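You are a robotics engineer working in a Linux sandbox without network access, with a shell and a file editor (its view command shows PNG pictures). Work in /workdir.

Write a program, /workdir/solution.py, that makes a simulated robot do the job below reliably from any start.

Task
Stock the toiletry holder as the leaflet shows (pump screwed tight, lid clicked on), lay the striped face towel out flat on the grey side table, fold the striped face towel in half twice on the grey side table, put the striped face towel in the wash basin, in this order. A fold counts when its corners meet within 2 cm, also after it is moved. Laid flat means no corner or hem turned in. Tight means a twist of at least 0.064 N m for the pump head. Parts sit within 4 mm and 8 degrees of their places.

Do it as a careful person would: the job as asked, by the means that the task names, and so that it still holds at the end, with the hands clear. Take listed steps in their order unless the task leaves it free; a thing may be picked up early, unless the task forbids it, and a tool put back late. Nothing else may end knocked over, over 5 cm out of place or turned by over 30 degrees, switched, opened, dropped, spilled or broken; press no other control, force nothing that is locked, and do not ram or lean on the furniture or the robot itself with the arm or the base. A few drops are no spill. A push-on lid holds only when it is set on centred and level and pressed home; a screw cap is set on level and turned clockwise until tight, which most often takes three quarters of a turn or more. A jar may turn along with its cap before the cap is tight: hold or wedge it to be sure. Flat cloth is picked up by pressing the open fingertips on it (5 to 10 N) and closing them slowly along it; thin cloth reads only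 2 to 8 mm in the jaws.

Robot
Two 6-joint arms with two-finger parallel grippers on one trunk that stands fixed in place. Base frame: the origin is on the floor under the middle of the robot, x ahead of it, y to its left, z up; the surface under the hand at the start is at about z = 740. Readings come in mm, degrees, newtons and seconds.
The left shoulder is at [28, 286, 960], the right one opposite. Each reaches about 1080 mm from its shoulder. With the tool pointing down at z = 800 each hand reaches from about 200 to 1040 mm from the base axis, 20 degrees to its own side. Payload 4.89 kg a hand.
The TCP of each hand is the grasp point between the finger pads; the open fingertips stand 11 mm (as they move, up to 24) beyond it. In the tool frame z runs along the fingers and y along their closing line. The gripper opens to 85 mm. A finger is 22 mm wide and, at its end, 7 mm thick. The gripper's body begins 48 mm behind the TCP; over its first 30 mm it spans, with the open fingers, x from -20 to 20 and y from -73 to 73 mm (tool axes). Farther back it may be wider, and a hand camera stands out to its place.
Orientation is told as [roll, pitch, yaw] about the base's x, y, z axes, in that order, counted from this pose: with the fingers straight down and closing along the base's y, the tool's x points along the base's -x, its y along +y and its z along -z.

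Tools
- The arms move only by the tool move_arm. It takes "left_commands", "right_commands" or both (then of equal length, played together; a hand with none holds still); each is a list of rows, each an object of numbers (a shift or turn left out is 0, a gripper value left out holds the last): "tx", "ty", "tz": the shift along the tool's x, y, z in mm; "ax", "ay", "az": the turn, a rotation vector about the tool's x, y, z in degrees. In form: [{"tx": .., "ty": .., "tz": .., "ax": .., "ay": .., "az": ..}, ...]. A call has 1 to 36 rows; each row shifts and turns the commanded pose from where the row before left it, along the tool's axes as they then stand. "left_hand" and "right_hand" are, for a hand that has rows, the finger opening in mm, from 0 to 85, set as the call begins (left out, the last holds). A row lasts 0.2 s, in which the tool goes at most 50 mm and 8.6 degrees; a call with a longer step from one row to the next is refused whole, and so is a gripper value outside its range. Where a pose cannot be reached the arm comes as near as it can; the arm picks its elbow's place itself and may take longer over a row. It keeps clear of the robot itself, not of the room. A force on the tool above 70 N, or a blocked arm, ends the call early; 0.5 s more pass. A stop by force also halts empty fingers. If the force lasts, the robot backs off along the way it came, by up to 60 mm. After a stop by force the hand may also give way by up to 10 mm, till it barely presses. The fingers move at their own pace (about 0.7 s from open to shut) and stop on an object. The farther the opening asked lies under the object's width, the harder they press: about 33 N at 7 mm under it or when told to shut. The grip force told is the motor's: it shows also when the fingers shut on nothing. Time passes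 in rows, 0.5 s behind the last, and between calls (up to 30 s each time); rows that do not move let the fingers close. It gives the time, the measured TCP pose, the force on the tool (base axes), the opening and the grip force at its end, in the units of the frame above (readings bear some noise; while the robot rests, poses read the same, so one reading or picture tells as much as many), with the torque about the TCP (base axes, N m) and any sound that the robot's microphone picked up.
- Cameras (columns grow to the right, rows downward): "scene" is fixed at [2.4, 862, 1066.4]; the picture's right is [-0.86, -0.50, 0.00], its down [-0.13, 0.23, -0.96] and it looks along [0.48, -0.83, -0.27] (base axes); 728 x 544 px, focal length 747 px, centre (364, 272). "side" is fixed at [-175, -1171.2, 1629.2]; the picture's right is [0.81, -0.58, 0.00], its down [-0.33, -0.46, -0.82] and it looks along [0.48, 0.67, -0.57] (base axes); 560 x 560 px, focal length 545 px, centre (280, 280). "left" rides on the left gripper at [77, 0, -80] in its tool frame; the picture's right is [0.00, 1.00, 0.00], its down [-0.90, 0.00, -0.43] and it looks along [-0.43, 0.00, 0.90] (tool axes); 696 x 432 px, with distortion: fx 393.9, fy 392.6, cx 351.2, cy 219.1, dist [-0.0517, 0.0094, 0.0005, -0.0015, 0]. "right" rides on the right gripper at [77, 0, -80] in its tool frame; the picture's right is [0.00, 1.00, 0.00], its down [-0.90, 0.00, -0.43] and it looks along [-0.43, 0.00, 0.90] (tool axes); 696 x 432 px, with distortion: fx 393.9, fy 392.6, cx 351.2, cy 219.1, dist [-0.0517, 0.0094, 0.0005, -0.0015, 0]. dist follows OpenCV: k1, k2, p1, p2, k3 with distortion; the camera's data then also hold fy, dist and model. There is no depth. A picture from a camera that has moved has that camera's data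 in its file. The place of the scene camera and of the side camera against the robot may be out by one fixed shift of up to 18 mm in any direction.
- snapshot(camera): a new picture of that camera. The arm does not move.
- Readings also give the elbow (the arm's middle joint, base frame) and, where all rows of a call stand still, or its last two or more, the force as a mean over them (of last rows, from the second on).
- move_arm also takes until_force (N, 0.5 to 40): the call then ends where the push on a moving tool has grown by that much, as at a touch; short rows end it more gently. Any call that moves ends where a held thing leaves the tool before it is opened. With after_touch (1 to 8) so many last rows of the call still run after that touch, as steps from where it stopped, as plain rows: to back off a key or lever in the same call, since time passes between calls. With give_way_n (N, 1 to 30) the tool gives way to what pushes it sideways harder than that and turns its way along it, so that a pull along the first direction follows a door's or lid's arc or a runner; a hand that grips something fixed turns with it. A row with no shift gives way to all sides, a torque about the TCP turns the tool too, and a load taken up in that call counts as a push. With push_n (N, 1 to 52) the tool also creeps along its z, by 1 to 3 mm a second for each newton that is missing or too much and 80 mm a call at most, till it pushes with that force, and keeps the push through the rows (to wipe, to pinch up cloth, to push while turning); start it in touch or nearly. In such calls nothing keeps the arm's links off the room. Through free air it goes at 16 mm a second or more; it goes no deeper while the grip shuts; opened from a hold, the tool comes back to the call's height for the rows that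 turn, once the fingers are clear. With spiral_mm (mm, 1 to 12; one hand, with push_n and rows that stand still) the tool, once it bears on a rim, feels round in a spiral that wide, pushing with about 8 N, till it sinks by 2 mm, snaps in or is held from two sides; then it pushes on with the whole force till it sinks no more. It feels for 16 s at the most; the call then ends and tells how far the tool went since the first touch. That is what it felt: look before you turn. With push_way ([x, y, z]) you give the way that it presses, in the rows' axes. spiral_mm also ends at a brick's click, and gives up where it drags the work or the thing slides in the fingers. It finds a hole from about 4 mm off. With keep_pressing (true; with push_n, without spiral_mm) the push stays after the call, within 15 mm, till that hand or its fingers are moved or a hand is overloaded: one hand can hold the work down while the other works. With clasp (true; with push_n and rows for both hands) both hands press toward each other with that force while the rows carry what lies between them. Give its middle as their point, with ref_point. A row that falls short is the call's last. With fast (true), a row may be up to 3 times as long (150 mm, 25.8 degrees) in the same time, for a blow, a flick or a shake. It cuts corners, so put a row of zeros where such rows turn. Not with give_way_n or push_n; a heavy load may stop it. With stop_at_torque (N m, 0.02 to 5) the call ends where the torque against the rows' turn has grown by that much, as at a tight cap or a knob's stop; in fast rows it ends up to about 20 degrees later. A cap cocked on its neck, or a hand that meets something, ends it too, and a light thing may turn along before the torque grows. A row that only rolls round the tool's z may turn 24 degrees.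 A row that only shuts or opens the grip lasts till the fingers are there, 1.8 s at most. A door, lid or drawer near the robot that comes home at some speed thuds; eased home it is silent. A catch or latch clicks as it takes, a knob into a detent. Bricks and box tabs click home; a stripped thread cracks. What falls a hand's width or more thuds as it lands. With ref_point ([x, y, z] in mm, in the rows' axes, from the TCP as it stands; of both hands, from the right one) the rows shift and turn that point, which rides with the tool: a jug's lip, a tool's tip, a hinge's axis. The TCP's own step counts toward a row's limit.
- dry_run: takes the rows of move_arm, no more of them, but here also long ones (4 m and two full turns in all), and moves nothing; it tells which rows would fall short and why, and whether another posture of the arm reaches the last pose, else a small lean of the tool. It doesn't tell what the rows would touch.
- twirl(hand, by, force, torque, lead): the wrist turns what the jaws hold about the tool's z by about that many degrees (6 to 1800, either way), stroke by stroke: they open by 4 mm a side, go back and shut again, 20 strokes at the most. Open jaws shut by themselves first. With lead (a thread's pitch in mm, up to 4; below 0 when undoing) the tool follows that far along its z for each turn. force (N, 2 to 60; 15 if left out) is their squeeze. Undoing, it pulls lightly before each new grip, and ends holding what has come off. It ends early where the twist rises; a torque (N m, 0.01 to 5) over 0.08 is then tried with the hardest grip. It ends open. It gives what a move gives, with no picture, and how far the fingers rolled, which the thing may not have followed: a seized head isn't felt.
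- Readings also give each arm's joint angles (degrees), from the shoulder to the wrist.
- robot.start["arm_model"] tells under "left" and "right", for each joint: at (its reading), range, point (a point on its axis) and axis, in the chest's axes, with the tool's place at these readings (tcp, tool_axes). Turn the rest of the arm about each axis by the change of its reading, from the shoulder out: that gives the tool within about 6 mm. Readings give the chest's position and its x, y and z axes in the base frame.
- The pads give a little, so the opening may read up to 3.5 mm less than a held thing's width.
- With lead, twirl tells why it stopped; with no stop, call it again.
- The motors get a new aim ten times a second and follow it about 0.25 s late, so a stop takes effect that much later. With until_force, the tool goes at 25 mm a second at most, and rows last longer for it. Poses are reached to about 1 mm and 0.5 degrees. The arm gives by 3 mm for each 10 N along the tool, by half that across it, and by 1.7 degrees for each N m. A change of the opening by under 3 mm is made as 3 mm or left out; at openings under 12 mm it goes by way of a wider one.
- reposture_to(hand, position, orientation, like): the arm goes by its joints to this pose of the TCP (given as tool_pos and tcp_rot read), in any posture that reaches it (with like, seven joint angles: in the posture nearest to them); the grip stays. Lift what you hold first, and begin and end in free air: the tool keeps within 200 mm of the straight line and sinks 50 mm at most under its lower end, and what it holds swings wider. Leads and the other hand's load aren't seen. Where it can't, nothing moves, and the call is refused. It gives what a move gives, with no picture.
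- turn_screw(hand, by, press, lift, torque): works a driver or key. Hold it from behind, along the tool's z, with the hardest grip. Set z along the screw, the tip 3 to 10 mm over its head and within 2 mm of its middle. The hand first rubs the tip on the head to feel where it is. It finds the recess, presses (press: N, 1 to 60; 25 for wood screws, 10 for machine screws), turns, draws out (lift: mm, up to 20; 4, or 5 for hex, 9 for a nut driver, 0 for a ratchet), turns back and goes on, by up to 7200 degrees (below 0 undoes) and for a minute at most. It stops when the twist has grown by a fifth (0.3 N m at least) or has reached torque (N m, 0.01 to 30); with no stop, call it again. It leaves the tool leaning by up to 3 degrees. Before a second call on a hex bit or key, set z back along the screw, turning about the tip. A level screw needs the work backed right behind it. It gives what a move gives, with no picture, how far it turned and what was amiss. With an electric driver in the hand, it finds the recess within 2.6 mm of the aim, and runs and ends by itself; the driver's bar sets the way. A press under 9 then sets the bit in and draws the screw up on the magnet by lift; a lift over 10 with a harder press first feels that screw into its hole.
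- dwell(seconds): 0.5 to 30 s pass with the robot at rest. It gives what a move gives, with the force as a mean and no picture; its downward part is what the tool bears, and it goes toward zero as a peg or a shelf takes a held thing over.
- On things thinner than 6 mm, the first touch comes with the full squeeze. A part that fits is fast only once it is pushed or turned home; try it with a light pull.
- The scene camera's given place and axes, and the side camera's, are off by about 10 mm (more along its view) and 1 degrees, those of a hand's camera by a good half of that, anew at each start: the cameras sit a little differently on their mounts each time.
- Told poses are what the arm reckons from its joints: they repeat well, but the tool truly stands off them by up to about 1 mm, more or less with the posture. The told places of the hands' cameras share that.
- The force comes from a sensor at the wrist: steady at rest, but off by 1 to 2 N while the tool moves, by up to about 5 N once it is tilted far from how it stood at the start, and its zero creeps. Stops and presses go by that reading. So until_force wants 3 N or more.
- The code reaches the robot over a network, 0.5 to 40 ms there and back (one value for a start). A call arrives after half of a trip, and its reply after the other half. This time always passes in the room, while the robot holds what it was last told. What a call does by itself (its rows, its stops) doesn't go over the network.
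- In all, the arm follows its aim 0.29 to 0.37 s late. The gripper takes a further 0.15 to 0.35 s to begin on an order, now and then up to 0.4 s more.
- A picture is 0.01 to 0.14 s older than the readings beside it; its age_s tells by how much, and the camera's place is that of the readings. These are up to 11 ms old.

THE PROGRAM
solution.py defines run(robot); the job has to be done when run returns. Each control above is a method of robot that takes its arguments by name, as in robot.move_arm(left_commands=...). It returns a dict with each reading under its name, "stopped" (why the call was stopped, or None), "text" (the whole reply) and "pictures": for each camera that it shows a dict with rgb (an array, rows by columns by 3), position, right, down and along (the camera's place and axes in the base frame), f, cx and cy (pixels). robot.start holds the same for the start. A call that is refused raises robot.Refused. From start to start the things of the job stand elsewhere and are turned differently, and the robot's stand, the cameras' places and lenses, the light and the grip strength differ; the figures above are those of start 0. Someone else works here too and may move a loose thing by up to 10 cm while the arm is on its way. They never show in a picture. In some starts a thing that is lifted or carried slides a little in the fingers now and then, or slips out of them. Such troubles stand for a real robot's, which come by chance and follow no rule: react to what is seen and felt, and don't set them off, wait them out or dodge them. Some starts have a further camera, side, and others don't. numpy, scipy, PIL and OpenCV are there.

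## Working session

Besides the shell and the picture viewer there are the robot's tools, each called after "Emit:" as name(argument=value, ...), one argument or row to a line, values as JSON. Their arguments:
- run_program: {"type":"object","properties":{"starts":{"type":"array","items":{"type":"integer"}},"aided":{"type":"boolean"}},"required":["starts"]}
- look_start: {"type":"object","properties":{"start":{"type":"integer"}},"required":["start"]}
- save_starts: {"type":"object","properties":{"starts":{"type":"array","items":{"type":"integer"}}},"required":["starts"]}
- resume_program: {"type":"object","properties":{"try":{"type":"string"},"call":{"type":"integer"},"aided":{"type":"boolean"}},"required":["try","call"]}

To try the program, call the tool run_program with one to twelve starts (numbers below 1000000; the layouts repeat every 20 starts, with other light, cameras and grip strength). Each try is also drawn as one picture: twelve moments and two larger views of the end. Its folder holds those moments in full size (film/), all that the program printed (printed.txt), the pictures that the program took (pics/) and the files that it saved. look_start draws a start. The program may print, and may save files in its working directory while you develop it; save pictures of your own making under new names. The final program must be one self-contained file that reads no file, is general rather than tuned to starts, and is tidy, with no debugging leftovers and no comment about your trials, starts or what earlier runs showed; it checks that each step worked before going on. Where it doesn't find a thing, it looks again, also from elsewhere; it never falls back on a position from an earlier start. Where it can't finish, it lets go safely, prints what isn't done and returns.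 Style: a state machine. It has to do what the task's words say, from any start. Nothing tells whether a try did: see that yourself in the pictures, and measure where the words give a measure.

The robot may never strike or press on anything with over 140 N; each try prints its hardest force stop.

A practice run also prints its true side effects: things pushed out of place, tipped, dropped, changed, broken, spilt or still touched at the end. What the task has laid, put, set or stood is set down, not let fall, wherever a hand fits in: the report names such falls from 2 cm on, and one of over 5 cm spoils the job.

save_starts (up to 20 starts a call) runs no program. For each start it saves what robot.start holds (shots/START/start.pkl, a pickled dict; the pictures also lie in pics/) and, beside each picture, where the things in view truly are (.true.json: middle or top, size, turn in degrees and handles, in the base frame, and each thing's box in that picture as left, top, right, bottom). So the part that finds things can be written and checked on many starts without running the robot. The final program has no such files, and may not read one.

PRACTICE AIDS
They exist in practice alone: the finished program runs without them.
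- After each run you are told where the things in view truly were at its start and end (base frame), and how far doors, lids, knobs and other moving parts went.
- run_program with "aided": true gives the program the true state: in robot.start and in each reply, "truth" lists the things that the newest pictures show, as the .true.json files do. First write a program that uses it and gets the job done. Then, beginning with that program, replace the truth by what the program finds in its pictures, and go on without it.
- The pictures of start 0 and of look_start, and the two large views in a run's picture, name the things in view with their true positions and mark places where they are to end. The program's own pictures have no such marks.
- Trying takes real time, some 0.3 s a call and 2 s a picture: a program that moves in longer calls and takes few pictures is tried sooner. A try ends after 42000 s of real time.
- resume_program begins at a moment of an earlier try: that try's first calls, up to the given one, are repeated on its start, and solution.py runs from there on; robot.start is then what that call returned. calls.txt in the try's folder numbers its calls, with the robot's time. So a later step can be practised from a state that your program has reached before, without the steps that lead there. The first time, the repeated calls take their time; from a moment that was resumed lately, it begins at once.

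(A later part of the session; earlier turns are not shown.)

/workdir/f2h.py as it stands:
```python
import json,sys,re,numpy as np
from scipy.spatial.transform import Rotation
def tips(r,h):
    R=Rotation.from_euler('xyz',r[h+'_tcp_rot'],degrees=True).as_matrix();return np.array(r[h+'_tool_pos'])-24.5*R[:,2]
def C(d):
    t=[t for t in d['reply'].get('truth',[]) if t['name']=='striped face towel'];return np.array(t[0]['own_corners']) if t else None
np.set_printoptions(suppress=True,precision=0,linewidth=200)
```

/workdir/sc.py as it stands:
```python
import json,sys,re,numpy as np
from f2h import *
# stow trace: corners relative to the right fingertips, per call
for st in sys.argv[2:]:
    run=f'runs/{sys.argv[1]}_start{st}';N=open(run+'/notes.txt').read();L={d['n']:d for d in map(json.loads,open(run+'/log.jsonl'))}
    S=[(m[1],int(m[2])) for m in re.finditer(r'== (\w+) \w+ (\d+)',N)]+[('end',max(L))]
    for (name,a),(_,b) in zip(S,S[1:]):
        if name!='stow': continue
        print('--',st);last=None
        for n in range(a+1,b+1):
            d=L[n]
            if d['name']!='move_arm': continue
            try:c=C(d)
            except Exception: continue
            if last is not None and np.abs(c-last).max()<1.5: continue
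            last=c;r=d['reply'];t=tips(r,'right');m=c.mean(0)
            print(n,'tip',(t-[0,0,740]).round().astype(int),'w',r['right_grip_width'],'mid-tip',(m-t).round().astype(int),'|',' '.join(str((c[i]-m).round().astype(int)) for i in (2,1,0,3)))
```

View /workdir/v/a.png

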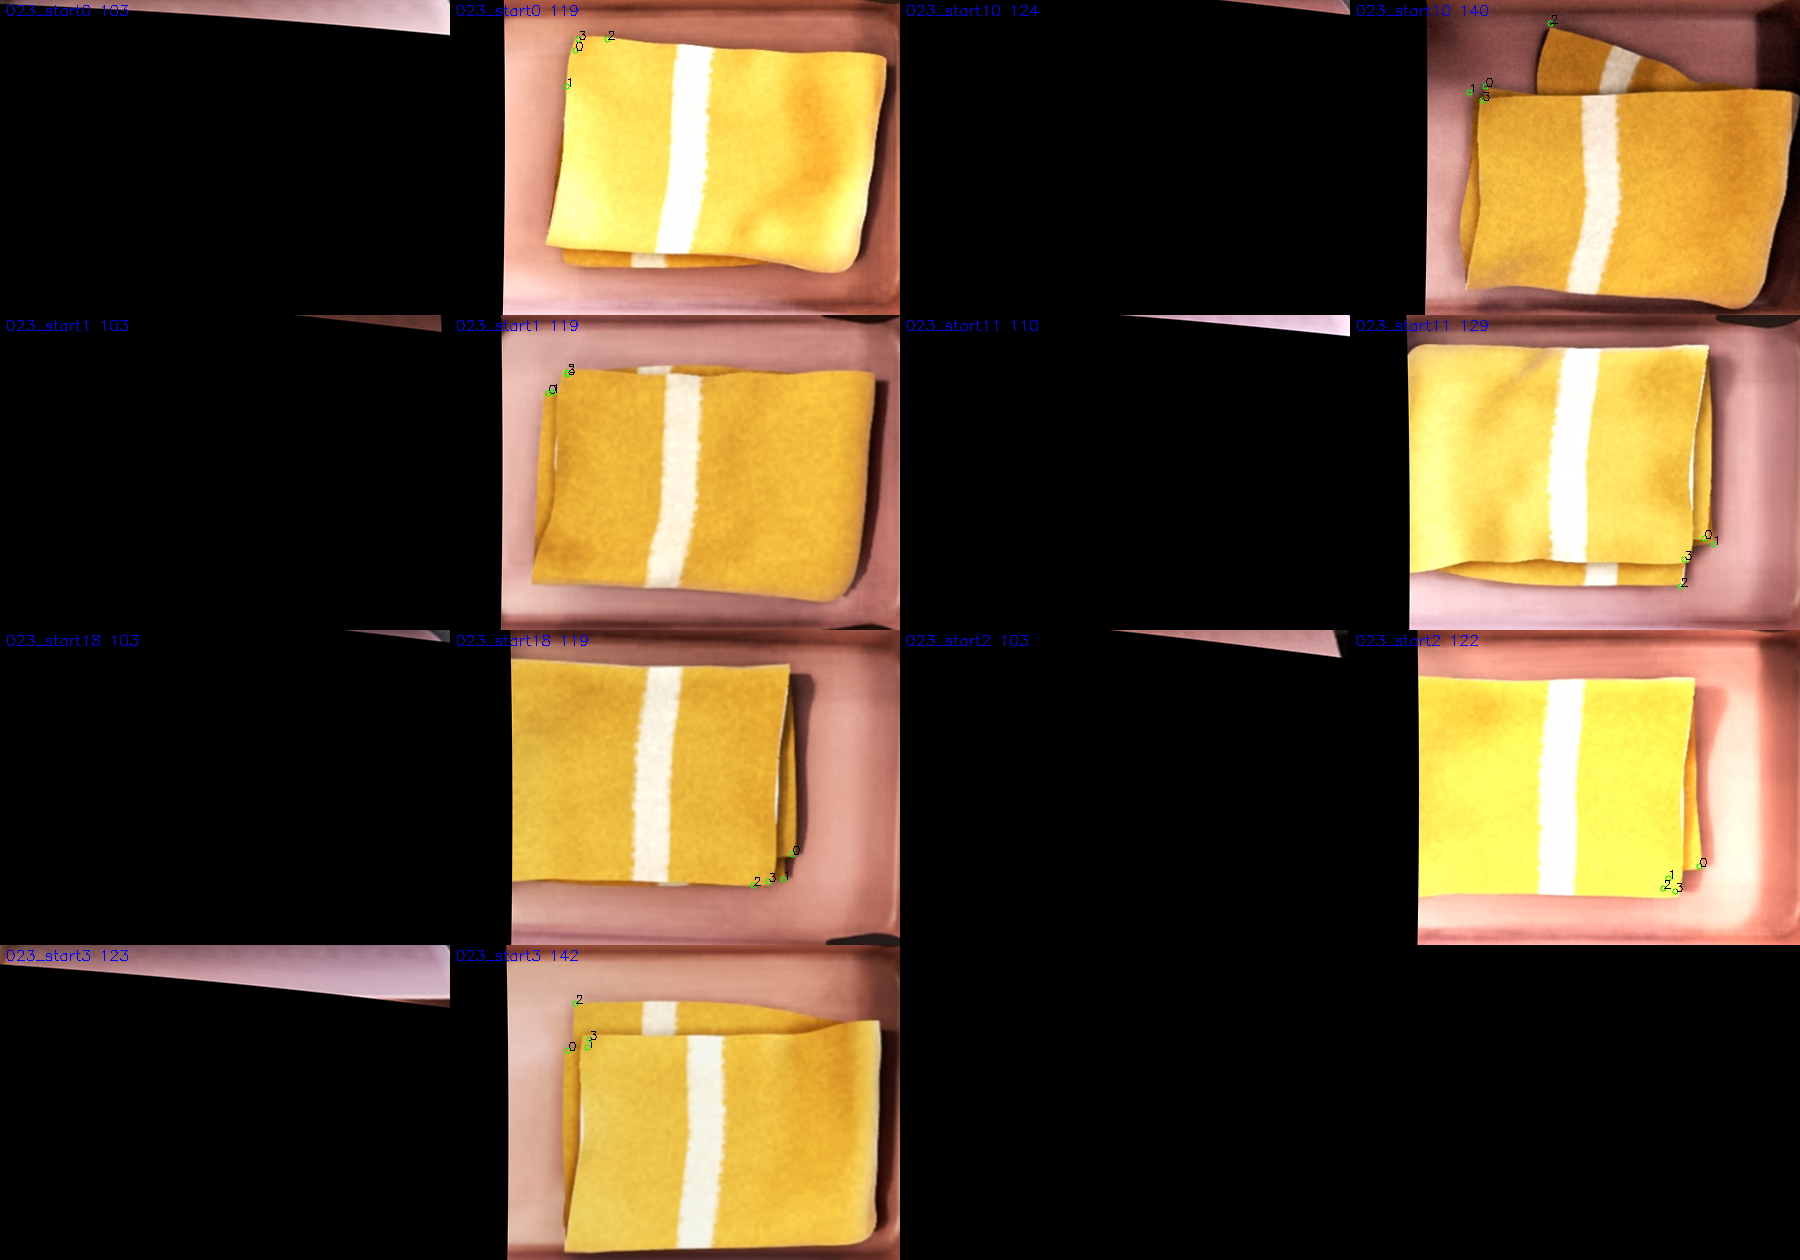

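```bash
cd /workdir && export OMP_NUM_THREADS=1 OPENBLAS_NUM_THREADS=1 && ls runs | tr '\n' ' ' | fold -w 200; echo; python sc.py 021 $(ls runs | grep ^021 | sed 's/.*start//' | head -12) | cut -c1-130 | head -90
```

```text
002_start0 003_start0 004_start0 004_start1 004_start2 004_start3 005_start2 006_start12 006_start15 006_start16 006_start17 006_start2 006_start4 006_start6 006_start9 007_start0 007_start10 007_star
t13 007_start14 007_start18 007_start19 007_start3 007_start4 007_start6 007_start7 007_start8 007_start9 008_start10 008_start6 009_start10 010_start10 011_start10 012_start0 013_start0 013_start10 0
13_start18 013_start6 014_start0 014_start1 014_start10 014_start11 014_start12 014_start15 014_start16 014_start17 014_start18 014_start2 014_start4 014_start5 015_start21 015_start22 015_start23 015
_start25 015_start27 015_start28 015_start29 015_start31 015_start32 015_start35 015_start36 015_start37 016_start0 017_start0 017_start1 017_start11 017_start14 017_start16 017_start17 017_start2 017
_start3 017_start4 017_start5 017_start7 017_start8 018_start0 018_start1 018_start11 018_start14 018_start16 018_start17 018_start2 018_start3 018_start4 018_start5 018_start7 018_start8 019_start0 0
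19_start1 019_start11 019_start14 019_start16 019_start17 019_start2 019_start3 019_start4 019_start5 019_start7 019_start8 020_start3 021_start8 022_start0 022_start1 022_start10 022_start11 022_star
t12 022_start13 022_start15 022_start18 022_start19 022_start6 022_start8 022_start9 023_start0 023_start1 023_start10 023_start11 023_start14 023_start15 023_start18 023_start2 023_start3 023_start4 
023_start5 023_start7 
  File "/workdir/sc.py", line 5, in <module>
    run=f'runs/{sys.argv[1]}_start{st}';N=open(run+'/notes.txt').read();L={d['n']:d for d in map(json.loads,open(run+'/log.jsonl'))}
                                          ~~~~^^^^^^^^^^^^^^^^^^
FileNotFoundError: [Errno 2] No such file or directory: 'runs/021_start8/notes.txt'
```

```bash
cd /workdir && export OMP_NUM_THREADS=1 OPENBLAS_NUM_THREADS=1 && python sc.py 019 0 1 11 14 16 17 2 3 4 5 7 8 | cut -c1-130 | head -80; grep -n "def stow" -A42 runs/019_start3/solution.py 2>/dev/null | head -70; ls runs/019_start3
```

```text
-- 1
-- 11
-- 14
112 tip [ 419 -520  335] w 44.4 mid-tip [  33  269 -324] | [ 1 10 -7] [ 3  2 -2] [-1 -8  2] [-3 -2  8]
-- 16
143 tip [ 419 -520  335] w 60.5 mid-tip [-123  291 -322] | [ 4  2 -4] [-4 12 -2] [-2 -2  6] [  2 -12  -2]
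-- 17
112 tip [ 420 -520  336] w 50.4 mid-tip [ -23  291 -321] | [ 2 -4 -3] [ 2 -5 -8] [-2 10  9] [ 0 -2  3]
-- 2
135 tip [ 419 -520  338] w 50.3 mid-tip [-144  284 -326] | [ 6 -7 -8] [ 1  1 -3] [-5  0  3] [-1  6  8]
143 tip [ 341 -229    3] w 50.7 mid-tip [-65  -7  10] | [ 5 -7 -9] [ 1  1 -2] [-5  0  3] [0 6 8]
144 tip [ 342 -228    9] w 9.2 mid-tip [-52 -19  20] | [ 10  -6 -19] [ 2  0 -1] [-8  0  8] [-4  6 11]
145 tip [ 342 -226   46] w 8.1 mid-tip [-55  -7  21] | [ 11 -18 -24] [3 2 2] [-8  5 11] [-5 12 10]
146 tip [ 347 -185  129] w 8.1 mid-tip [-56  -6  22] | [ 13 -22 -19] [3 2 2] [-9  5 10] [-8 15  7]
147 tip [ 352 -154  191] w 8.1 mid-tip [-56  -6  22] | [ 13 -22 -19] [3 0 2] [-8  2 11] [-8 20  7]
148 tip [ 350 -154  250] w 8.1 mid-tip [-55  -2  23] | [ 12 -24 -18] [ 3 -1  1] [-8  4 11] [-7 22  6]
149 tip [401 -16 250] w 8.1 mid-tip [-55 -13  21] | [ 16 -20 -19] [2 1 2] [-8  2 11] [-10  17   7]
151 tip [401 -21 190] w 8.1 mid-tip [-55 -12  22] | [ 16 -20 -19] [3 0 1] [-8  2 11] [-10  18   7]
152 tip [401 -46 155] w 8.1 mid-tip [-55 -14  21] | [ 16 -20 -18] [2 0 1] [-8  2 10] [-10  18   6]
153 tip [ 401 -144   65] w 8.1 mid-tip [-57 -11  19] | [ 12 -18 -20] [ 2  2 -4] [-8  4 13] [-6 12 10]
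154 tip [ 401 -166   36] w 8.1 mid-tip [-56 -14  20] | [ 10 -15 -19] [ 4  3 -1] [-8  3 11] [-6 10  9]
155 tip [ 401 -183   22] w 8.1 mid-tip [-53 -20  18] | [ 12 -19 -32] [3 2 5] [-9  4 13] [-7 12 13]
156 tip [ 401 -183   22] w 40.0 mid-tip [-56 -30   6] | [ 10 -10 -26] [3 2 4] [-7  0 10] [-7  8 12]
157 tip [ 401 -183   92] w 40.0 mid-tip [-58 -36 -81] | [12 -3 -8] [ 3 -4 -1] [-6 -2  3] [-10   8   7]
169 tip [ 407 -201    8] w 14.1 mid-tip [-49 -30   9] | [  9   4 -14] [ 9 -3  4] [-7 -5  3] [-11   3   7]
170 tip [ 405 -200   46] w 13.7 mid-tip [-52 -26  14] | [ 11  -4 -12] [10 -1  3] [-7 -3  2] [-14   9   7]
171 tip [ 403 -157  131] w 13.7 mid-tip [-52 -25  17] | [ 12  -6 -12] [8 1 4] [-8 -1  4] [-12   5   4]
172 tip [ 402 -127  190] w 13.7 mid-tip [-53 -20  21] | [ 16 -12 -12] [10  0  2] [-10   0   6] [-16  10   5]
173 tip [ 402 -127  250] w 13.7 mid-tip [-53 -19  22] | [ 15 -10 -12] [9 0 1] [-9  0  6] [-16  10   4]
174 tip [ 575 -435  252] w 9.2 mid-tip [-12  54  22] | [-18 -15 -12] [-2 -8  0] [3 8 6] [17 14  7]
176 tip [ 570 -435  195] w 9.2 mid-tip [-12  54  21] | [-17 -14 -12] [-2 -8  0] [3 8 6] [16 14  6]
177 tip [ 544 -435  159] w 9.2 mid-tip [-13  54  21] | [-16 -14 -13] [-2 -8  0] [0 7 6] [18 14  8]
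178 tip [ 448 -437   70] w 9.2 mid-tip [-16  56  15] | [-12 -10 -21] [-8 -9 -1] [ 6  8 10] [14 11 12]
179 tip [ 425 -436   40] w 9.2 mid-tip [-16  55  17] | [-13 -11 -17] [-5 -8 -2] [6 8 8] [11 11 10]
180 tip [ 408 -436   27] w 9.2 mid-tip [-18  54  19] | [-10 -10 -14] [ 0 -8  1] [2 8 5] [ 6 10  9]
181 tip [ 408 -437   26] w 40.3 mid-tip [-33  56   1] | [-11 -12  -9] [ 0 -5  2] [2 7 1] [ 8 10  6]
182 tip [ 408 -436   96] w 40.3 mid-tip [-36  58 -82] | [-13 -13  -7] [-1 -4  0] [4 6 2] [10 11  5]
-- 3
112 tip [ 421 -521  335] w 50.0 mid-tip [ -26  184 -324] | [ 6  3 -8] [ 4 -4 -3] [-7 -3  2] [-3  5  9]
121 tip [ 451 -314    9] w 15.7 mid-tip [-47 -16  19] | [  2  -3 -19] [  4  -5 -13] [-6 -9  2] [ 0 17 30]
122 tip [ 450 -316   47] w 13.5 mid-tip [-48  -6  23] | [  3 -11 -16] [ 4 -9 -9] [-5 -7  5] [-1 28 19]
123 tip [ 453 -272  130] w 13.5 mid-tip [-48  -7  22] | [  2 -11 -15] [ 4 -9 -9] [-6 -7  6] [-2 28 19]
124 tip [ 456 -244  190] w 13.5 mid-tip [-48  -6  22] | [  3 -11 -15] [  4 -10  -9] [-5 -8  6] [-1 28 19]
125 tip [ 455 -243  250] w 13.5 mid-tip [-48  -6  22] | [  3 -12 -15] [  4 -10  -9] [-6 -8  6] [-1 28 18]
126 tip [ 481 -112  250] w 13.5 mid-tip [-48  -8  22] | [  4 -12 -16] [  4 -10  -9] [-6 -7  6] [-2 29 18]
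128 tip [ 481 -118  190] w 13.5 mid-tip [-48  -8  22] | [  4 -12 -16] [  4 -10  -9] [-6 -7  6] [-2 29 18]
129 tip [ 481 -142  155] w 13.5 mid-tip [-48  -9  22] | [  4 -11 -16] [ 4 -9 -9] [-5 -7  6] [-3 28 18]
130 tip [ 482 -231   65] w 13.5 mid-tip [-48  -9  22] | [  4 -11 -16] [ 4 -9 -8] [-6 -7  6] [-2 28 18]
131 tip [ 482 -253   36] w 13.5 mid-tip [-48  -9  22] | [  4 -12 -15] [ 4 -9 -8] [-6 -7  6] [-3 28 18]
132 tip [ 481 -270   23] w 13.5 mid-tip [-47  -9  22] | [  4 -12 -16] [  4 -10  -9] [-6 -6  6] [-2 28 19]
133 tip [ 481 -270   22] w 39.7 mid-tip [-46 -27  25] | [  6  -8 -13] [ 4 -4 -8] [-6 -4  3] [-6 16 18]
134 tip [ 481 -271   92] w 39.7 mid-tip [-50 -50 -77] | [  3 -15 -12] [ 8  0 -6] [-5  3  3] [-7 13 14]
144 tip [ 492 -306   11] w 60.5 mid-tip [-61 -15   5] | [  4 -16 -14] [ 6  0 -6] [-4  2  4] [-6 14 14]
145 tip [ 491 -304    6] w 60.8 mid-tip [-60 -15  12] | [  3 -16 -15] [ 5  0 -6] [-4  3  4] [-4 14 17]
146 tip [ 492 -303    9] w 12.7 mid-tip [-48 -29  20] | [  6 -10 -23] [3 0 0] [-5  1 11] [-5 10 12]
147 tip [ 491 -304   46] w 11.1 mid-tip [-54 -10  27] | [ 10 -23 -14] [3 1 2] [-6  7  7] [-6 16  5]
148 tip [ 488 -262  130] w 11.1 mid-tip [-54  -6  26] | [ 10 -26 -12] [ 4 -2  4] [-6  5  6] [-6 24  1]
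149 tip [ 485 -232  189] w 11.1 mid-tip [-54  -4  24] | [  9 -28 -11] [ 3 -3  4] [-7  3  6] [-4 29  0]
150 tip [ 485 -232  250] w 11.1 mid-tip [-54  -4  24] | [  9 -29 -11] [ 3 -4  5] [-7  3  6] [-4 29  0]
151 tip [ 593 -510  251] w 10.8 mid-tip [ 0 55 17] | [-38 -13 -14] [-2  3  4] [ 6 10  8] [35 -1  2]
153 tip [ 588 -509  194] w 10.8 mid-tip [ 2 54 18] | [-38 -12 -14] [-2  3  4] [ 6 10  8] [36 -2  2]
154 tip [ 562 -510  159] w 10.8 mid-tip [ 1 55 18] | [-39 -13 -14] [-2  4  3] [ 6 11  8] [35 -1  2]
155 tip [ 475 -510   70] w 10.8 mid-tip [-4 52 19] | [-38 -21  -9] [-2  7  0] [ 4 13  6] [38  2  3]
156 tip [ 452 -510   39] w 10.8 mid-tip [-13  55  19] | [-28 -19 -14] [ 4  4 -1] [ 8 10  6] [16  4  8]
157 tip [ 436 -510   27] w 10.8 mid-tip [-13  56  18] | [-25 -13 -18] [ 3  3 -2] [8 8 7] [14  3 12]
158 tip [ 435 -510   26] w 40.0 mid-tip [-25  56  11] | [-16  -2  -9] [ 4  0 -4] [3 4 3] [ 8 -1  9]
159 tip [ 435 -510   96] w 40.0 mid-tip [-30  62 -79] | [-14   0 -10] [ 4 -3 -2] [2 0 2] [ 8  2 10]
-- 4
112 tip [ 420 -520  337] w 55.9 mid-tip [  27  200 -330] | [4 6 0] [ 1 15 -4] [-6 -8  8] [  0 -14  -3]
-- 5
115 tip [ 420 -520  336] w 56.5 mid-tip [ -18  327 -322] | [  1 -10  -3] [-2 -1 -7] [0 9 8] [1 1 2]
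122 tip [ 472 -103    1] w 85.2 mid-tip [-70 -89  13] | [  1 -10  -3] [-2 -2 -7] [ 0 10  8] [1 2 2]
124 tip [ 472 -102   12] w 17.2 mid-tip [-59 -80   5] | [  2 -12  -2] [-2 -2 -6] [-2 14  6] [2 0 2]
125 tip [ 471 -103   58] w 16.8 mid-tip [-20 -90 -38] | [ 7 -9 -3] [ -4  -2 -13] [-6 11 13] [3 1 3]
126 tip [ 472 -102  152] w 16.8 mid-tip [-18 -89 -41] | [  2 -10   0] [  7   0 -22] [-9 10 16] [-1  0  6]
128 tip [ 472 -102   71] w 16.8 mid-tip [-19 -89 -40] | [  2 -10   0] [  8   0 -22] [-10  10  16] [0 0 6]
129 tip [ 472 -102   42] w 16.8 mid-tip [-17 -91 -34] | [  2 -10  -4] [ 8 -4 -6] [-9 12 10] [-1  1  0]
130 tip [ 473 -101   21] w 16.8 mid-tip [-29 -95 -12] | [  4 -11   0] [14 -4 -6] [-10  13   6] [-7  3  0]
131 tip [ 473 -101   22] w 84.8 mid-tip [-31 -97 -15] | [  5 -10   2] [15 -3 -4] [-13  11   5] [-7  1 -2]
142 tip [ 504 -166   10] w 60.5 mid-tip [-63 -34  -2] | [  6 -10   2] [16 -2 -4] [-12  10   6] [-9  1 -2]
1963:    def stow(self):
1964-        """Lays the folded towel lengthwise in the basin."""
1965-        scene = self.scene
1966-        towel = self.see_towel(self.spot - (68, 150, 0), 350)
1967-        basin, share = find_basin(towel.views + self.look_round(place_of(scene.poses['basin']), 400, [(0, 15)], 'right'), scene.table)
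1968-        note('  basin', place_of(basin), heading(basin[:3, 0]), share)
1969-        scene.poses['basin'] = basin
1970-        self.take_packet(towel)
1971-        self.lay_packet(carry(basin, (0, 0, 4)), -basin[:3, 0])
1972-        return 'finish'
1973-
1974-    def robot_look(self):
1975-        self.hands.robot.snapshot(camera='scene')
1976-
1977-    def finish(self):
1978-        basin = self.scene.poses['basin']
1979-        views = self.look_round(place_of(basin), 300, [(0, 20)], 'right')
1980-        return 'done'
1981-
1982-
1983-def hands_apart(left, right):
1984-    return Bodies([(hand_shape(45), left)]).gaps(carry(right, hand_points(45))).min() >= 20
1985-
1986-import json as _json, time as _time, pickle as _pickle, os as _os, traceback as _tb
1987-np.set_printoptions(suppress=True,precision=2,linewidth=200)
1988-class Rec:
1989-    def __init__(s, robot):
1990-        s._r = robot; s.start = robot.start; s.Refused = robot.Refused; s.n = 0
1991-        s.f = open('log.jsonl', 'w'); s._w('start', {}, robot.start, 0)
1992-    def _w(s, name, k, r, dt):
1993-        d = {a: b for a, b in r.items() if a not in ('pictures',)}
1994-        d['cams'] = {c: {a: np.asarray(b).tolist() for a, b in p.items() if a != 'rgb'} for c, p in r.get('pictures', {}).items()}
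1995-        s.f.write(_json.dumps(dict(n=s.n, name=name, args=k, dt=dt, reply=d), default=lambda o: np.asarray(o).tolist()) + '\n'); s.f.flush()
1996-    def __getattr__(s, name):
1997-        def f(**k):
1998-            t = _time.time(); s.n += 1
1999-            r = getattr(s._r, name)(**k); s._w(name, k, r, _time.time() - t); return r
2000-        return f
2001-_log=open('notes.txt','w')
2002-def note(*w):
2003-    print(*w,file=_log,flush=True)
2004-def _plain(o):
2005-    if isinstance(o,Grasp): return ('Grasp',tuple(o))
calls.txt
film
film.png
log.jsonl
notes.txt
pics
printed.txt
solution.py
state_000_map_table.pkl
state_018_map_towel.pkl
state_034_spread.pkl
state_044_lay.pkl
state_049_spread.pkl
state_061_lay.pkl
state_066_spread.pkl
state_071_fold_long.pkl
state_091_fold_short.pkl
state_111_stow.pkl
state_159_finish.pkl
state_161_done.pkl
```

```bash
cd /workdir && cat dev_tail.py | sed -n 15,80p; ls runs/023_start{0,4,18,2,10}/state*stow*; sed -n 85,92p runs/023_start0/calls.txt; cat prog/40_robot.py; cat prog/55_scene.py | sed -n 1,200p
```

```text
            r = getattr(s._r, name)(**k); s._w(name, k, r, _time.time() - t); return r
        return f
_log=open('notes.txt','w')
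def note(*w):
    print(*w,file=_log,flush=True)
def _plain(o):
    if isinstance(o,Grasp): return ('Grasp',tuple(o))
    return o
def save_state(job,state,robot):
    d={k:_plain(v) for k,v in vars(job).items() if k not in('hands','scene','arm','towel')}
    _pickle.dump(dict(state=state,job=d,scene=vars(job.scene),readings={k:v for k,v in job.hands.readings.items() if k!='pictures'},mounts=job.hands.mounts,start={k:v for k,v in job._start.items() if k!='pictures'}),open(f'state_{robot.n:03d}_{state}.pkl','wb'))
def load_state(cls,robot,path):
    d=_pickle.load(open(path,'rb'));now=robot.start;robot.start=d['start'];job=cls(robot)
    for k,v in d['job'].items(): setattr(job,k,Grasp(*v[1]) if isinstance(v,tuple) and v and isinstance(v[0],str) and v[0]=='Grasp' else v)
    vars(job.scene).update(d['scene']);job.hands.readings.update(d['readings']);job.hands.mounts=d['mounts'];job._start=d['start']
    return job,d['state']

_KEYS={(535, 169): 0, (660, 285): 1, (493, 363): 2, (611, 295): 3, (718, 284): 4, (497, 396): 5, (516, 468): 6, (681, 388): 7, (501, 251): 8, (586, 368): 9, (588, 474): 10, (525, 387): 11, (627, 376): 12, (495, 263): 13, (481, 350): 14, (569, 350): 15, (592, 470): 16, (578, 392): 17, (674, 280): 18, (646, 462): 19}
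def layout(robot):
    p=robot.start['left_tool_pos'];return min(_KEYS.items(),key=lambda k:abs(k[0][0]-p[0])+abs(k[0][1]-p[1]))[1]
runs/023_start0/state_088_stow.pkl
runs/023_start0/state_103_stow.pkl
runs/023_start10/state_109_stow.pkl
runs/023_start10/state_124_stow.pkl
runs/023_start18/state_088_stow.pkl
runs/023_start18/state_103_stow.pkl
runs/023_start2/state_088_stow.pkl
runs/023_start2/state_103_stow.pkl
runs/023_start4/state_088_stow.pkl
runs/023_start4/state_103_stow.pkl
runs/023_start4/state_117_stow.pkl
85 138.7 s snapshot
86 141.2 s move_arm
87 142.5 s move_arm
88 144.2 s move_arm
89 145.1 s move_arm
90 147.8 s move_arm
91 147.8 s snapshot
92 147.8 s snapshot

# ---------------------------------------------------------------------------------------------
# The robot
# ---------------------------------------------------------------------------------------------

HANDS = ('left', 'right')
STILL = {'tx': 0.0}


class Setback(Exception):
    """A step did not go as planned."""


class Arm:
    """The kinematics of an arm in its usual posture, with the elbow and the wrist up."""

    def __init__(self, model, chest, tool):
        real = norm(np.array(model['axis'])) > 0.5
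        self.rest, self.range = np.array(model['at'])[real], np.array(model['range'])[real]
        self.points = carry(chest, model['point'])[real]
        self.axes = unit(np.array(model['axis'])[real] @ chest[:3, :3].T)
        self.tool = tool

    def forward(self, angles):
        """The tool's pose, and a point on each joint's axis and its direction."""
        pose, points, axes = np.eye(4), [], []
        for point, axis, angle in zip(self.points, self.axes, angles - self.rest):
            points.append(carry(pose, point))
            axes.append(pose[:3, :3] @ axis)
            pose = pose @ turn(axis * angle, point)
        return pose @ self.tool, np.array(points), np.array(axes)

    def solve(self, goal):
        """The joint angles for a pose of the tool, or None if it is out of reach."""
        angles = self.rest.copy()
        angles[-1] -= heading(self.tool[:3, :3].T @ goal[:3, 0] + self.tool[:3, :3].T @ np.cross(goal[:3, 1], -Z))
        for _ in range(25):
            pose, points, axes = self.forward(angles)
            twist = cv2.Rodrigues(goal[:3, :3] @ pose[:3, :3].T)[0][:, 0]
            miss = np.concatenate([place_of(goal) - place_of(pose), 200 * twist])
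            if norm(miss) < 0.5:
                angles[-1] = wrapped(angles[-1])
                return angles if np.all((angles > self.range[:, 0]) & (angles < self.range[:, 1])) else None
            effect = np.vstack([np.cross(axes, place_of(pose) - points).T, 200 * axes.T])
            step = np.degrees(np.linalg.solve(effect.T @ effect + 50 * np.eye(6), effect.T @ miss))
            angles += step * min(1, 25 / np.abs(step).max())
        return None

    def strain(self, pose):
        """A cost that grows toward the limits of the arm; infinite beyond them."""
        angles = self.solve(pose)
        if angles is None:
            return math.inf
        room = np.minimum(angles - self.range[:, 0], self.range[:, 1] - angles)
        elbow, wrist, hand = angles[2:5]
        near_trunk = norm(carry(pose, [(0, 0, -242), (85, 0, -90)])[:, :2]).min() < 260
        near_shoulder = elbow > 157.5 or elbow > 128 and wrist < 112 - (157.5 - elbow) * 0.8
        if room.min() < 3 or elbow < 12 or not 18 < hand < 162 or near_trunk or near_shoulder:
            return math.inf
        return np.sum(np.maximum(1 - room / 15, 0)) + max(30 - elbow, 0) / 10 + ((hand - 90) / 60) ** 4

    def sweep(self, start, goal, count):
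        """Poses along the straight line, turned the way that keeps the wrist within its range."""
        first, last = self.solve(start), self.solve(goal)
        poses = []
        for part in np.linspace(0, 1, count + 1)[1:-1]:
            if first is None or last is None:
                axes = (start @ turn(part * turn_between(start, goal)))[:3, :3]
            else:
                axes = self.forward(first + part * (last - first))[0][:3, :3]
            poses.append(frame(axes, place_of(start) + part * (place_of(goal) - place_of(start))))
        return poses + [goal]


class Hands:
    """Moves the hands through poses, and keeps the last readings."""

    def __init__(self, robot):
        self.robot, self.readings = robot, dict(robot.start)
        chest = frame(np.transpose(robot.start['chest axes']), robot.start['chest position'])
        self.arms = {hand: Arm(robot.start['arm_model'][hand], chest, self.pose(hand)) for hand in HANDS}
        self.mounts = dict.fromkeys(HANDS)
        self.albums = {hand: [] for hand in HANDS}
        self.sounds = ''

    def pose(self, hand='left'):
        axes = Rotation.from_euler('xyz', self.readings[hand + '_tcp_rot'], degrees=True).as_matrix()
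        return frame(axes, self.readings[hand + '_tool_pos']) @ turn(180 * Y)

    def width(self, hand='left'):
        return self.readings[hand + '_grip_width']

    def force(self, hand='left'):
        return np.array(self.readings[hand + '_ft_force'], float)

    def moment(self, hand='left'):
        return np.array(self.readings[hand + '_moment'], float)

    def wrist(self, hand='left'):
        return self.readings[hand + '_joint angles'][-1]

    def send(self, rows, opening=None, **options):
        """Plays each hand's rows; returns why they were stopped, or None."""
        if opening is not None:
            options.update({hand + '_hand': float(np.clip(opening, 0, 85)) for hand in rows})
        for first in range(0, len(next(iter(rows.values()))), 36):
            commands = {hand + '_commands': steps[first:first + 36] for hand, steps in rows.items()}
            reply = self.robot.move_arm(**commands, **options)
            self.readings.update(reply)
            self.sounds += str(reply.get('heard', ''))
            if self.readings['stopped']:
                break
        return self.readings['stopped']

    def follow(self, ways, step=45.0, twist=8.0, rest=0, **options):
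        """Takes each hand through its poses, in rows of at most `step` mm and `twist` degrees."""
        now, rows = {hand: self.pose(hand) for hand in ways}, {hand: [] for hand in ways}
        for goals in zip(*ways.values()):
            legs = {hand: (place_of(goal) - place_of(now[hand]), turn_between(now[hand], goal))
                    for hand, goal in zip(ways, goals)}
            count = math.ceil(max(max(norm(way) / step, norm(spin) / twist, 1) for way, spin in legs.values()))
            for hand, (way, spin) in legs.items():
                for _ in range(count):
                    move = now[hand][:3, :3].T @ way / count
                    rows[hand].append(dict(zip(('tx', 'ty', 'tz', 'ax', 'ay', 'az'), map(float, (*move, *spin / count)))))
                    now[hand] = now[hand] @ shift(move) @ turn(spin / count)
        return self.send({hand: steps + [STILL] * rest for hand, steps in rows.items()}, **options)

    def go(self, *poses, hand='left', **options):
        return self.follow({hand: poses}, **options)

    def grip(self, opening, hand='left'):
        self.send({hand: [STILL]}, opening)
        return self.width(hand)

    def arrived(self, pose, hand='left'):
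        now = self.pose(hand)
        return norm(place_of(now) - place_of(pose)) < 5 and norm(turn_between(now, pose)) < 3

    def snapshot(self, hand='left'):
        picture = self.robot.snapshot(camera=hand)['pictures'][hand]
        return View(picture, self.pose(hand), self.width(hand), self.mounts[hand])

    def calibrate(self, hand, views):
        """Improves the known mount of a hand's camera, until it rests on a dozen pictures."""
        if len(self.albums[hand]) < 12:
            self.albums[hand] += views
            self.mounts[hand] = calibrate(self.albums[hand])
            for view in views:
                view.mount = self.mounts[hand]


def viewpoint(target, distance, yaw, pitch):
    """The tool's pose from which its camera sees the target a little above the picture's middle."""
    axes = tool_pose((0, 0, 0), yaw, pitch)[:3, :3]
    return frame(axes, target - axes @ (vec(77, 0, -80) + distance * vec(-0.29, 0, 0.957)))


# ---------------------------------------------------------------------------------------------
# What is known about the table
# ---------------------------------------------------------------------------------------------

# How far a thing is expected to have turned about, and shifted along, three axes.
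SLIDING = (0.03, 0.03, 5, 8, 8, 0.03)
ANYHOW = (10, 10, 10, 10, 10, 10)


def note(*words):
    print(*words)


class Scene:
    def __init__(self):
        self.table = self.board = None
        self.heaps = []
        self.poses = {}
        self.seated = {}  # each seated part's pose in its parent's frame
        self.fastened = set()

    def things(self, *without):
        return [(SHAPES[name], pose) for name, pose in self.poses.items() if name not in without]

    def bodies(self, *without):
        return Bodies(surroundings(self.table, self.board, self.heaps) + self.things(*without))

    def centre(self):
        """The place to look at: between the holder and the parts that are still to go into it."""
        if 'holder' not in self.poses:
            return carry(self.table, (-140, 345, 15))
        holder = place_of(self.poses['holder'])
        loose = [place_of(self.poses[name]) for name in SEATS if name in self.poses and name not in self.seated]
        return (holder + np.mean(loose or [holder], 0)) / 2 + 20 * Z

    def riders(self, name):
        return [child for child in self.seated if SEATS[child].parent == name]

    def put(self, name, pose):
        """Notes a thing's pose; what is seated on it goes along."""
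        self.poses[name] = pose
        if name in self.seated:
            self.seated[name] = inverse(self.poses[SEATS[name].parent]) @ pose
        for child in self.riders(name):
            self.put(child, pose @ self.seated[child])

    def seat(self, name, pose):
        """Notes that a part is in its seat, turned about the seat's axis as in the pose."""
        seat, parent = SEATS[name], self.poses[SEATS[name].parent]
        sunk = seat.travel * (name in self.fastened)
        self.seated[name] = shift(seat.offset - sunk * Z) @ turn(heading(parent[:3, :3].T @ pose[:3, 0]) * Z)
        self.put(name, parent @ self.seated[name])

    def agreement(self, name, pose, views, others):
        """The share of the thing's surface in sight that has its colour."""
        points = carry(pose, SHAPES[name].shell(-0.7, 200))
        seen, right = 0, 0
        for view in views:
            pixels = view.project(points)
            free = View.read(view.clear, pixels) > 0
            if others:
                free &= ~Bodies(others).hide(points, view.eye)
            seen += free.sum()
            right += View.read(colour_mask(view, COLOURS[name]).astype(np.uint8), pixels)[free].sum()
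        return (right + 5) / (seen + 10)

    def track(self, name, views):
        """Refines a thing's pose; says whether the pictures bear it out."""
        if name not in self.poses:
            return False
        others, (pose, share) = self.things(name), (None, OUT_OF_SIGHT)
        for spans in ((4, 2, 2), (12, 6, 3, 2)):
            if share < 1.5 * LEAST_SHARE[name]:
                pose, share = max((pose, share), fit(SHAPES[name], self.poses[name], views, others, spans, ANYHOW),
                                  key=share_of)
        note('  track', name, round(share, 2), round(self.agreement(name, pose, views, others), 2) if share > 0 else 0, share > 0 and (place_of(pose) - place_of(self.poses[name])).round(1))
        if share < LEAST_SHARE[name] or share < 0.6 and self.agreement(name, pose, views, others) < 0.3:
            return False
        self.put(name, pose)
        return True

    def sits(self, name, views):
        """Whether a part is down in its seat: the pictures show it neither perched on it nor gone."""
        shape, seat, others = SHAPES[name], self.poses[name], self.things(name)
        level, share = fit(shape, seat, views, others, (4, 2, 2), SLIDING, seat[:3, :3])
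        _, best = fit(shape, seat, views, others, (12, 6, 3, 2), ANYHOW)
        across = norm((carry(inverse(self.poses[SEATS[name].parent]), place_of(level)) - SEATS[name].offset)[:2])
        note('  sits', name, round(share, 2), round(best, 2), round(across, 1), round(self.agreement(name, level, views, others), 2))
        if best > share + 0.17 or share < LEAST_SHARE[name] and self.agreement(name, seat, views, others) < 0.3:
            return False
        if share > LEAST_SHARE[name] and across < 2.5:
            self.put(name, level)
        return share < 0.5 or across < 3.8

    def confirm(self, name, view, held=()):
        """Checks from close by that a thing is where it was, and splits a small difference."""
        shape, before, others = SHAPES[name], self.poses[name], self.things(name) + list(held)
        pose, share = fit(shape, before, [view], others, (12, 6, 4), SLIDING)
        if share == OUT_OF_SIGHT:
            return True
        old, new = (carry(place, shape.shell(0, 300)) for place in (before, pose))
        seen = View.read(view.clear, view.project(old)) > 0
        aside = np.sum(norm(np.cross(new - old, unit(old - view.eye))) * seen) / max(seen.sum(), 1)
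        way = place_of(pose) - place_of(before)
        note('  confirm', name, round(share, 2), round(self.agreement(name, before, [view], others), 2), round(aside, 1), way.round(1), turn_between(before, pose).round(1))
        if share < 0.35:
            return self.agreement(name, before, [view], others) > 0.35
        if norm(way) < 2.5:
            self.put(name, shift(way / 2) @ before @ turn(turn_between(before, pose) / 2))
        return aside < 4

    def locate(self, views, centre):
        """Finds the holder and all parts; returns the names of those that were not found."""
        if not self.track('holder', views) and self.search(['holder'], views, centre):
            return ['holder']
        missing = []
        for name in reversed(SEATS):
            if name in self.seated and (self.riders(name) or self.sits(name, views)):
                continue
            self.seated.pop(name, None)
            if not self.track(name, views):
                self.poses.pop(name, None)
                missing.append(name)
        return self.search(missing, views, centre)

    def search(self, missing, views, centre):
        """Seeks things near a place and in their seats; returns the names of those that were not found."""
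        finder, lost = Finder(views, centre, 260) if missing else None, set(missing)
        for name in (name for name in COLOURS if name in missing):
            pose, share = finder.find(name, self.things(name, *(self.seated if name == 'holder' else ())))
            note('  find', name, round(share, 2))
            if share > LEAST_SHARE[name]:
                self.put(name, pose)
                lost.remove(name)
        for name, seat in SEATS.items():
            if name in self.seated or seat.parent not in self.poses:
                continue
            if name in lost:
                self.poses[name] = seat_poses(name, self.poses[seat.parent])[0]
                if self.track(name, views):
                    lost.remove(name)
                else:
                    del self.poses[name]
            if name in self.poses and self.near_seat(name):
                self.seat(name, self.poses[name])
        return [name for name in missing if name in lost]

    def near_seat(self, name):
        seat, pose = SEATS[name], self.poses[name]
        seats = seat_poses(name, self.poses[seat.parent])
        offset = carry(inverse(seats[0]), place_of(pose))
        if seat.turns is ANY_TURN:
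            angle = angle_between(seats[0][:3, 2], pose[:3, 2])
        else:
            angle = min(norm(turn_between(other, pose)) for other in seats)
        if norm(offset[:2]) < 20: note('  misfit', name, offset.round(1), round(angle, 1))
        return norm(offset[:2]) < 3.5 and -4 - seat.travel < offset[2] < max(3, seat.depth / 4) and angle < 6.5
```

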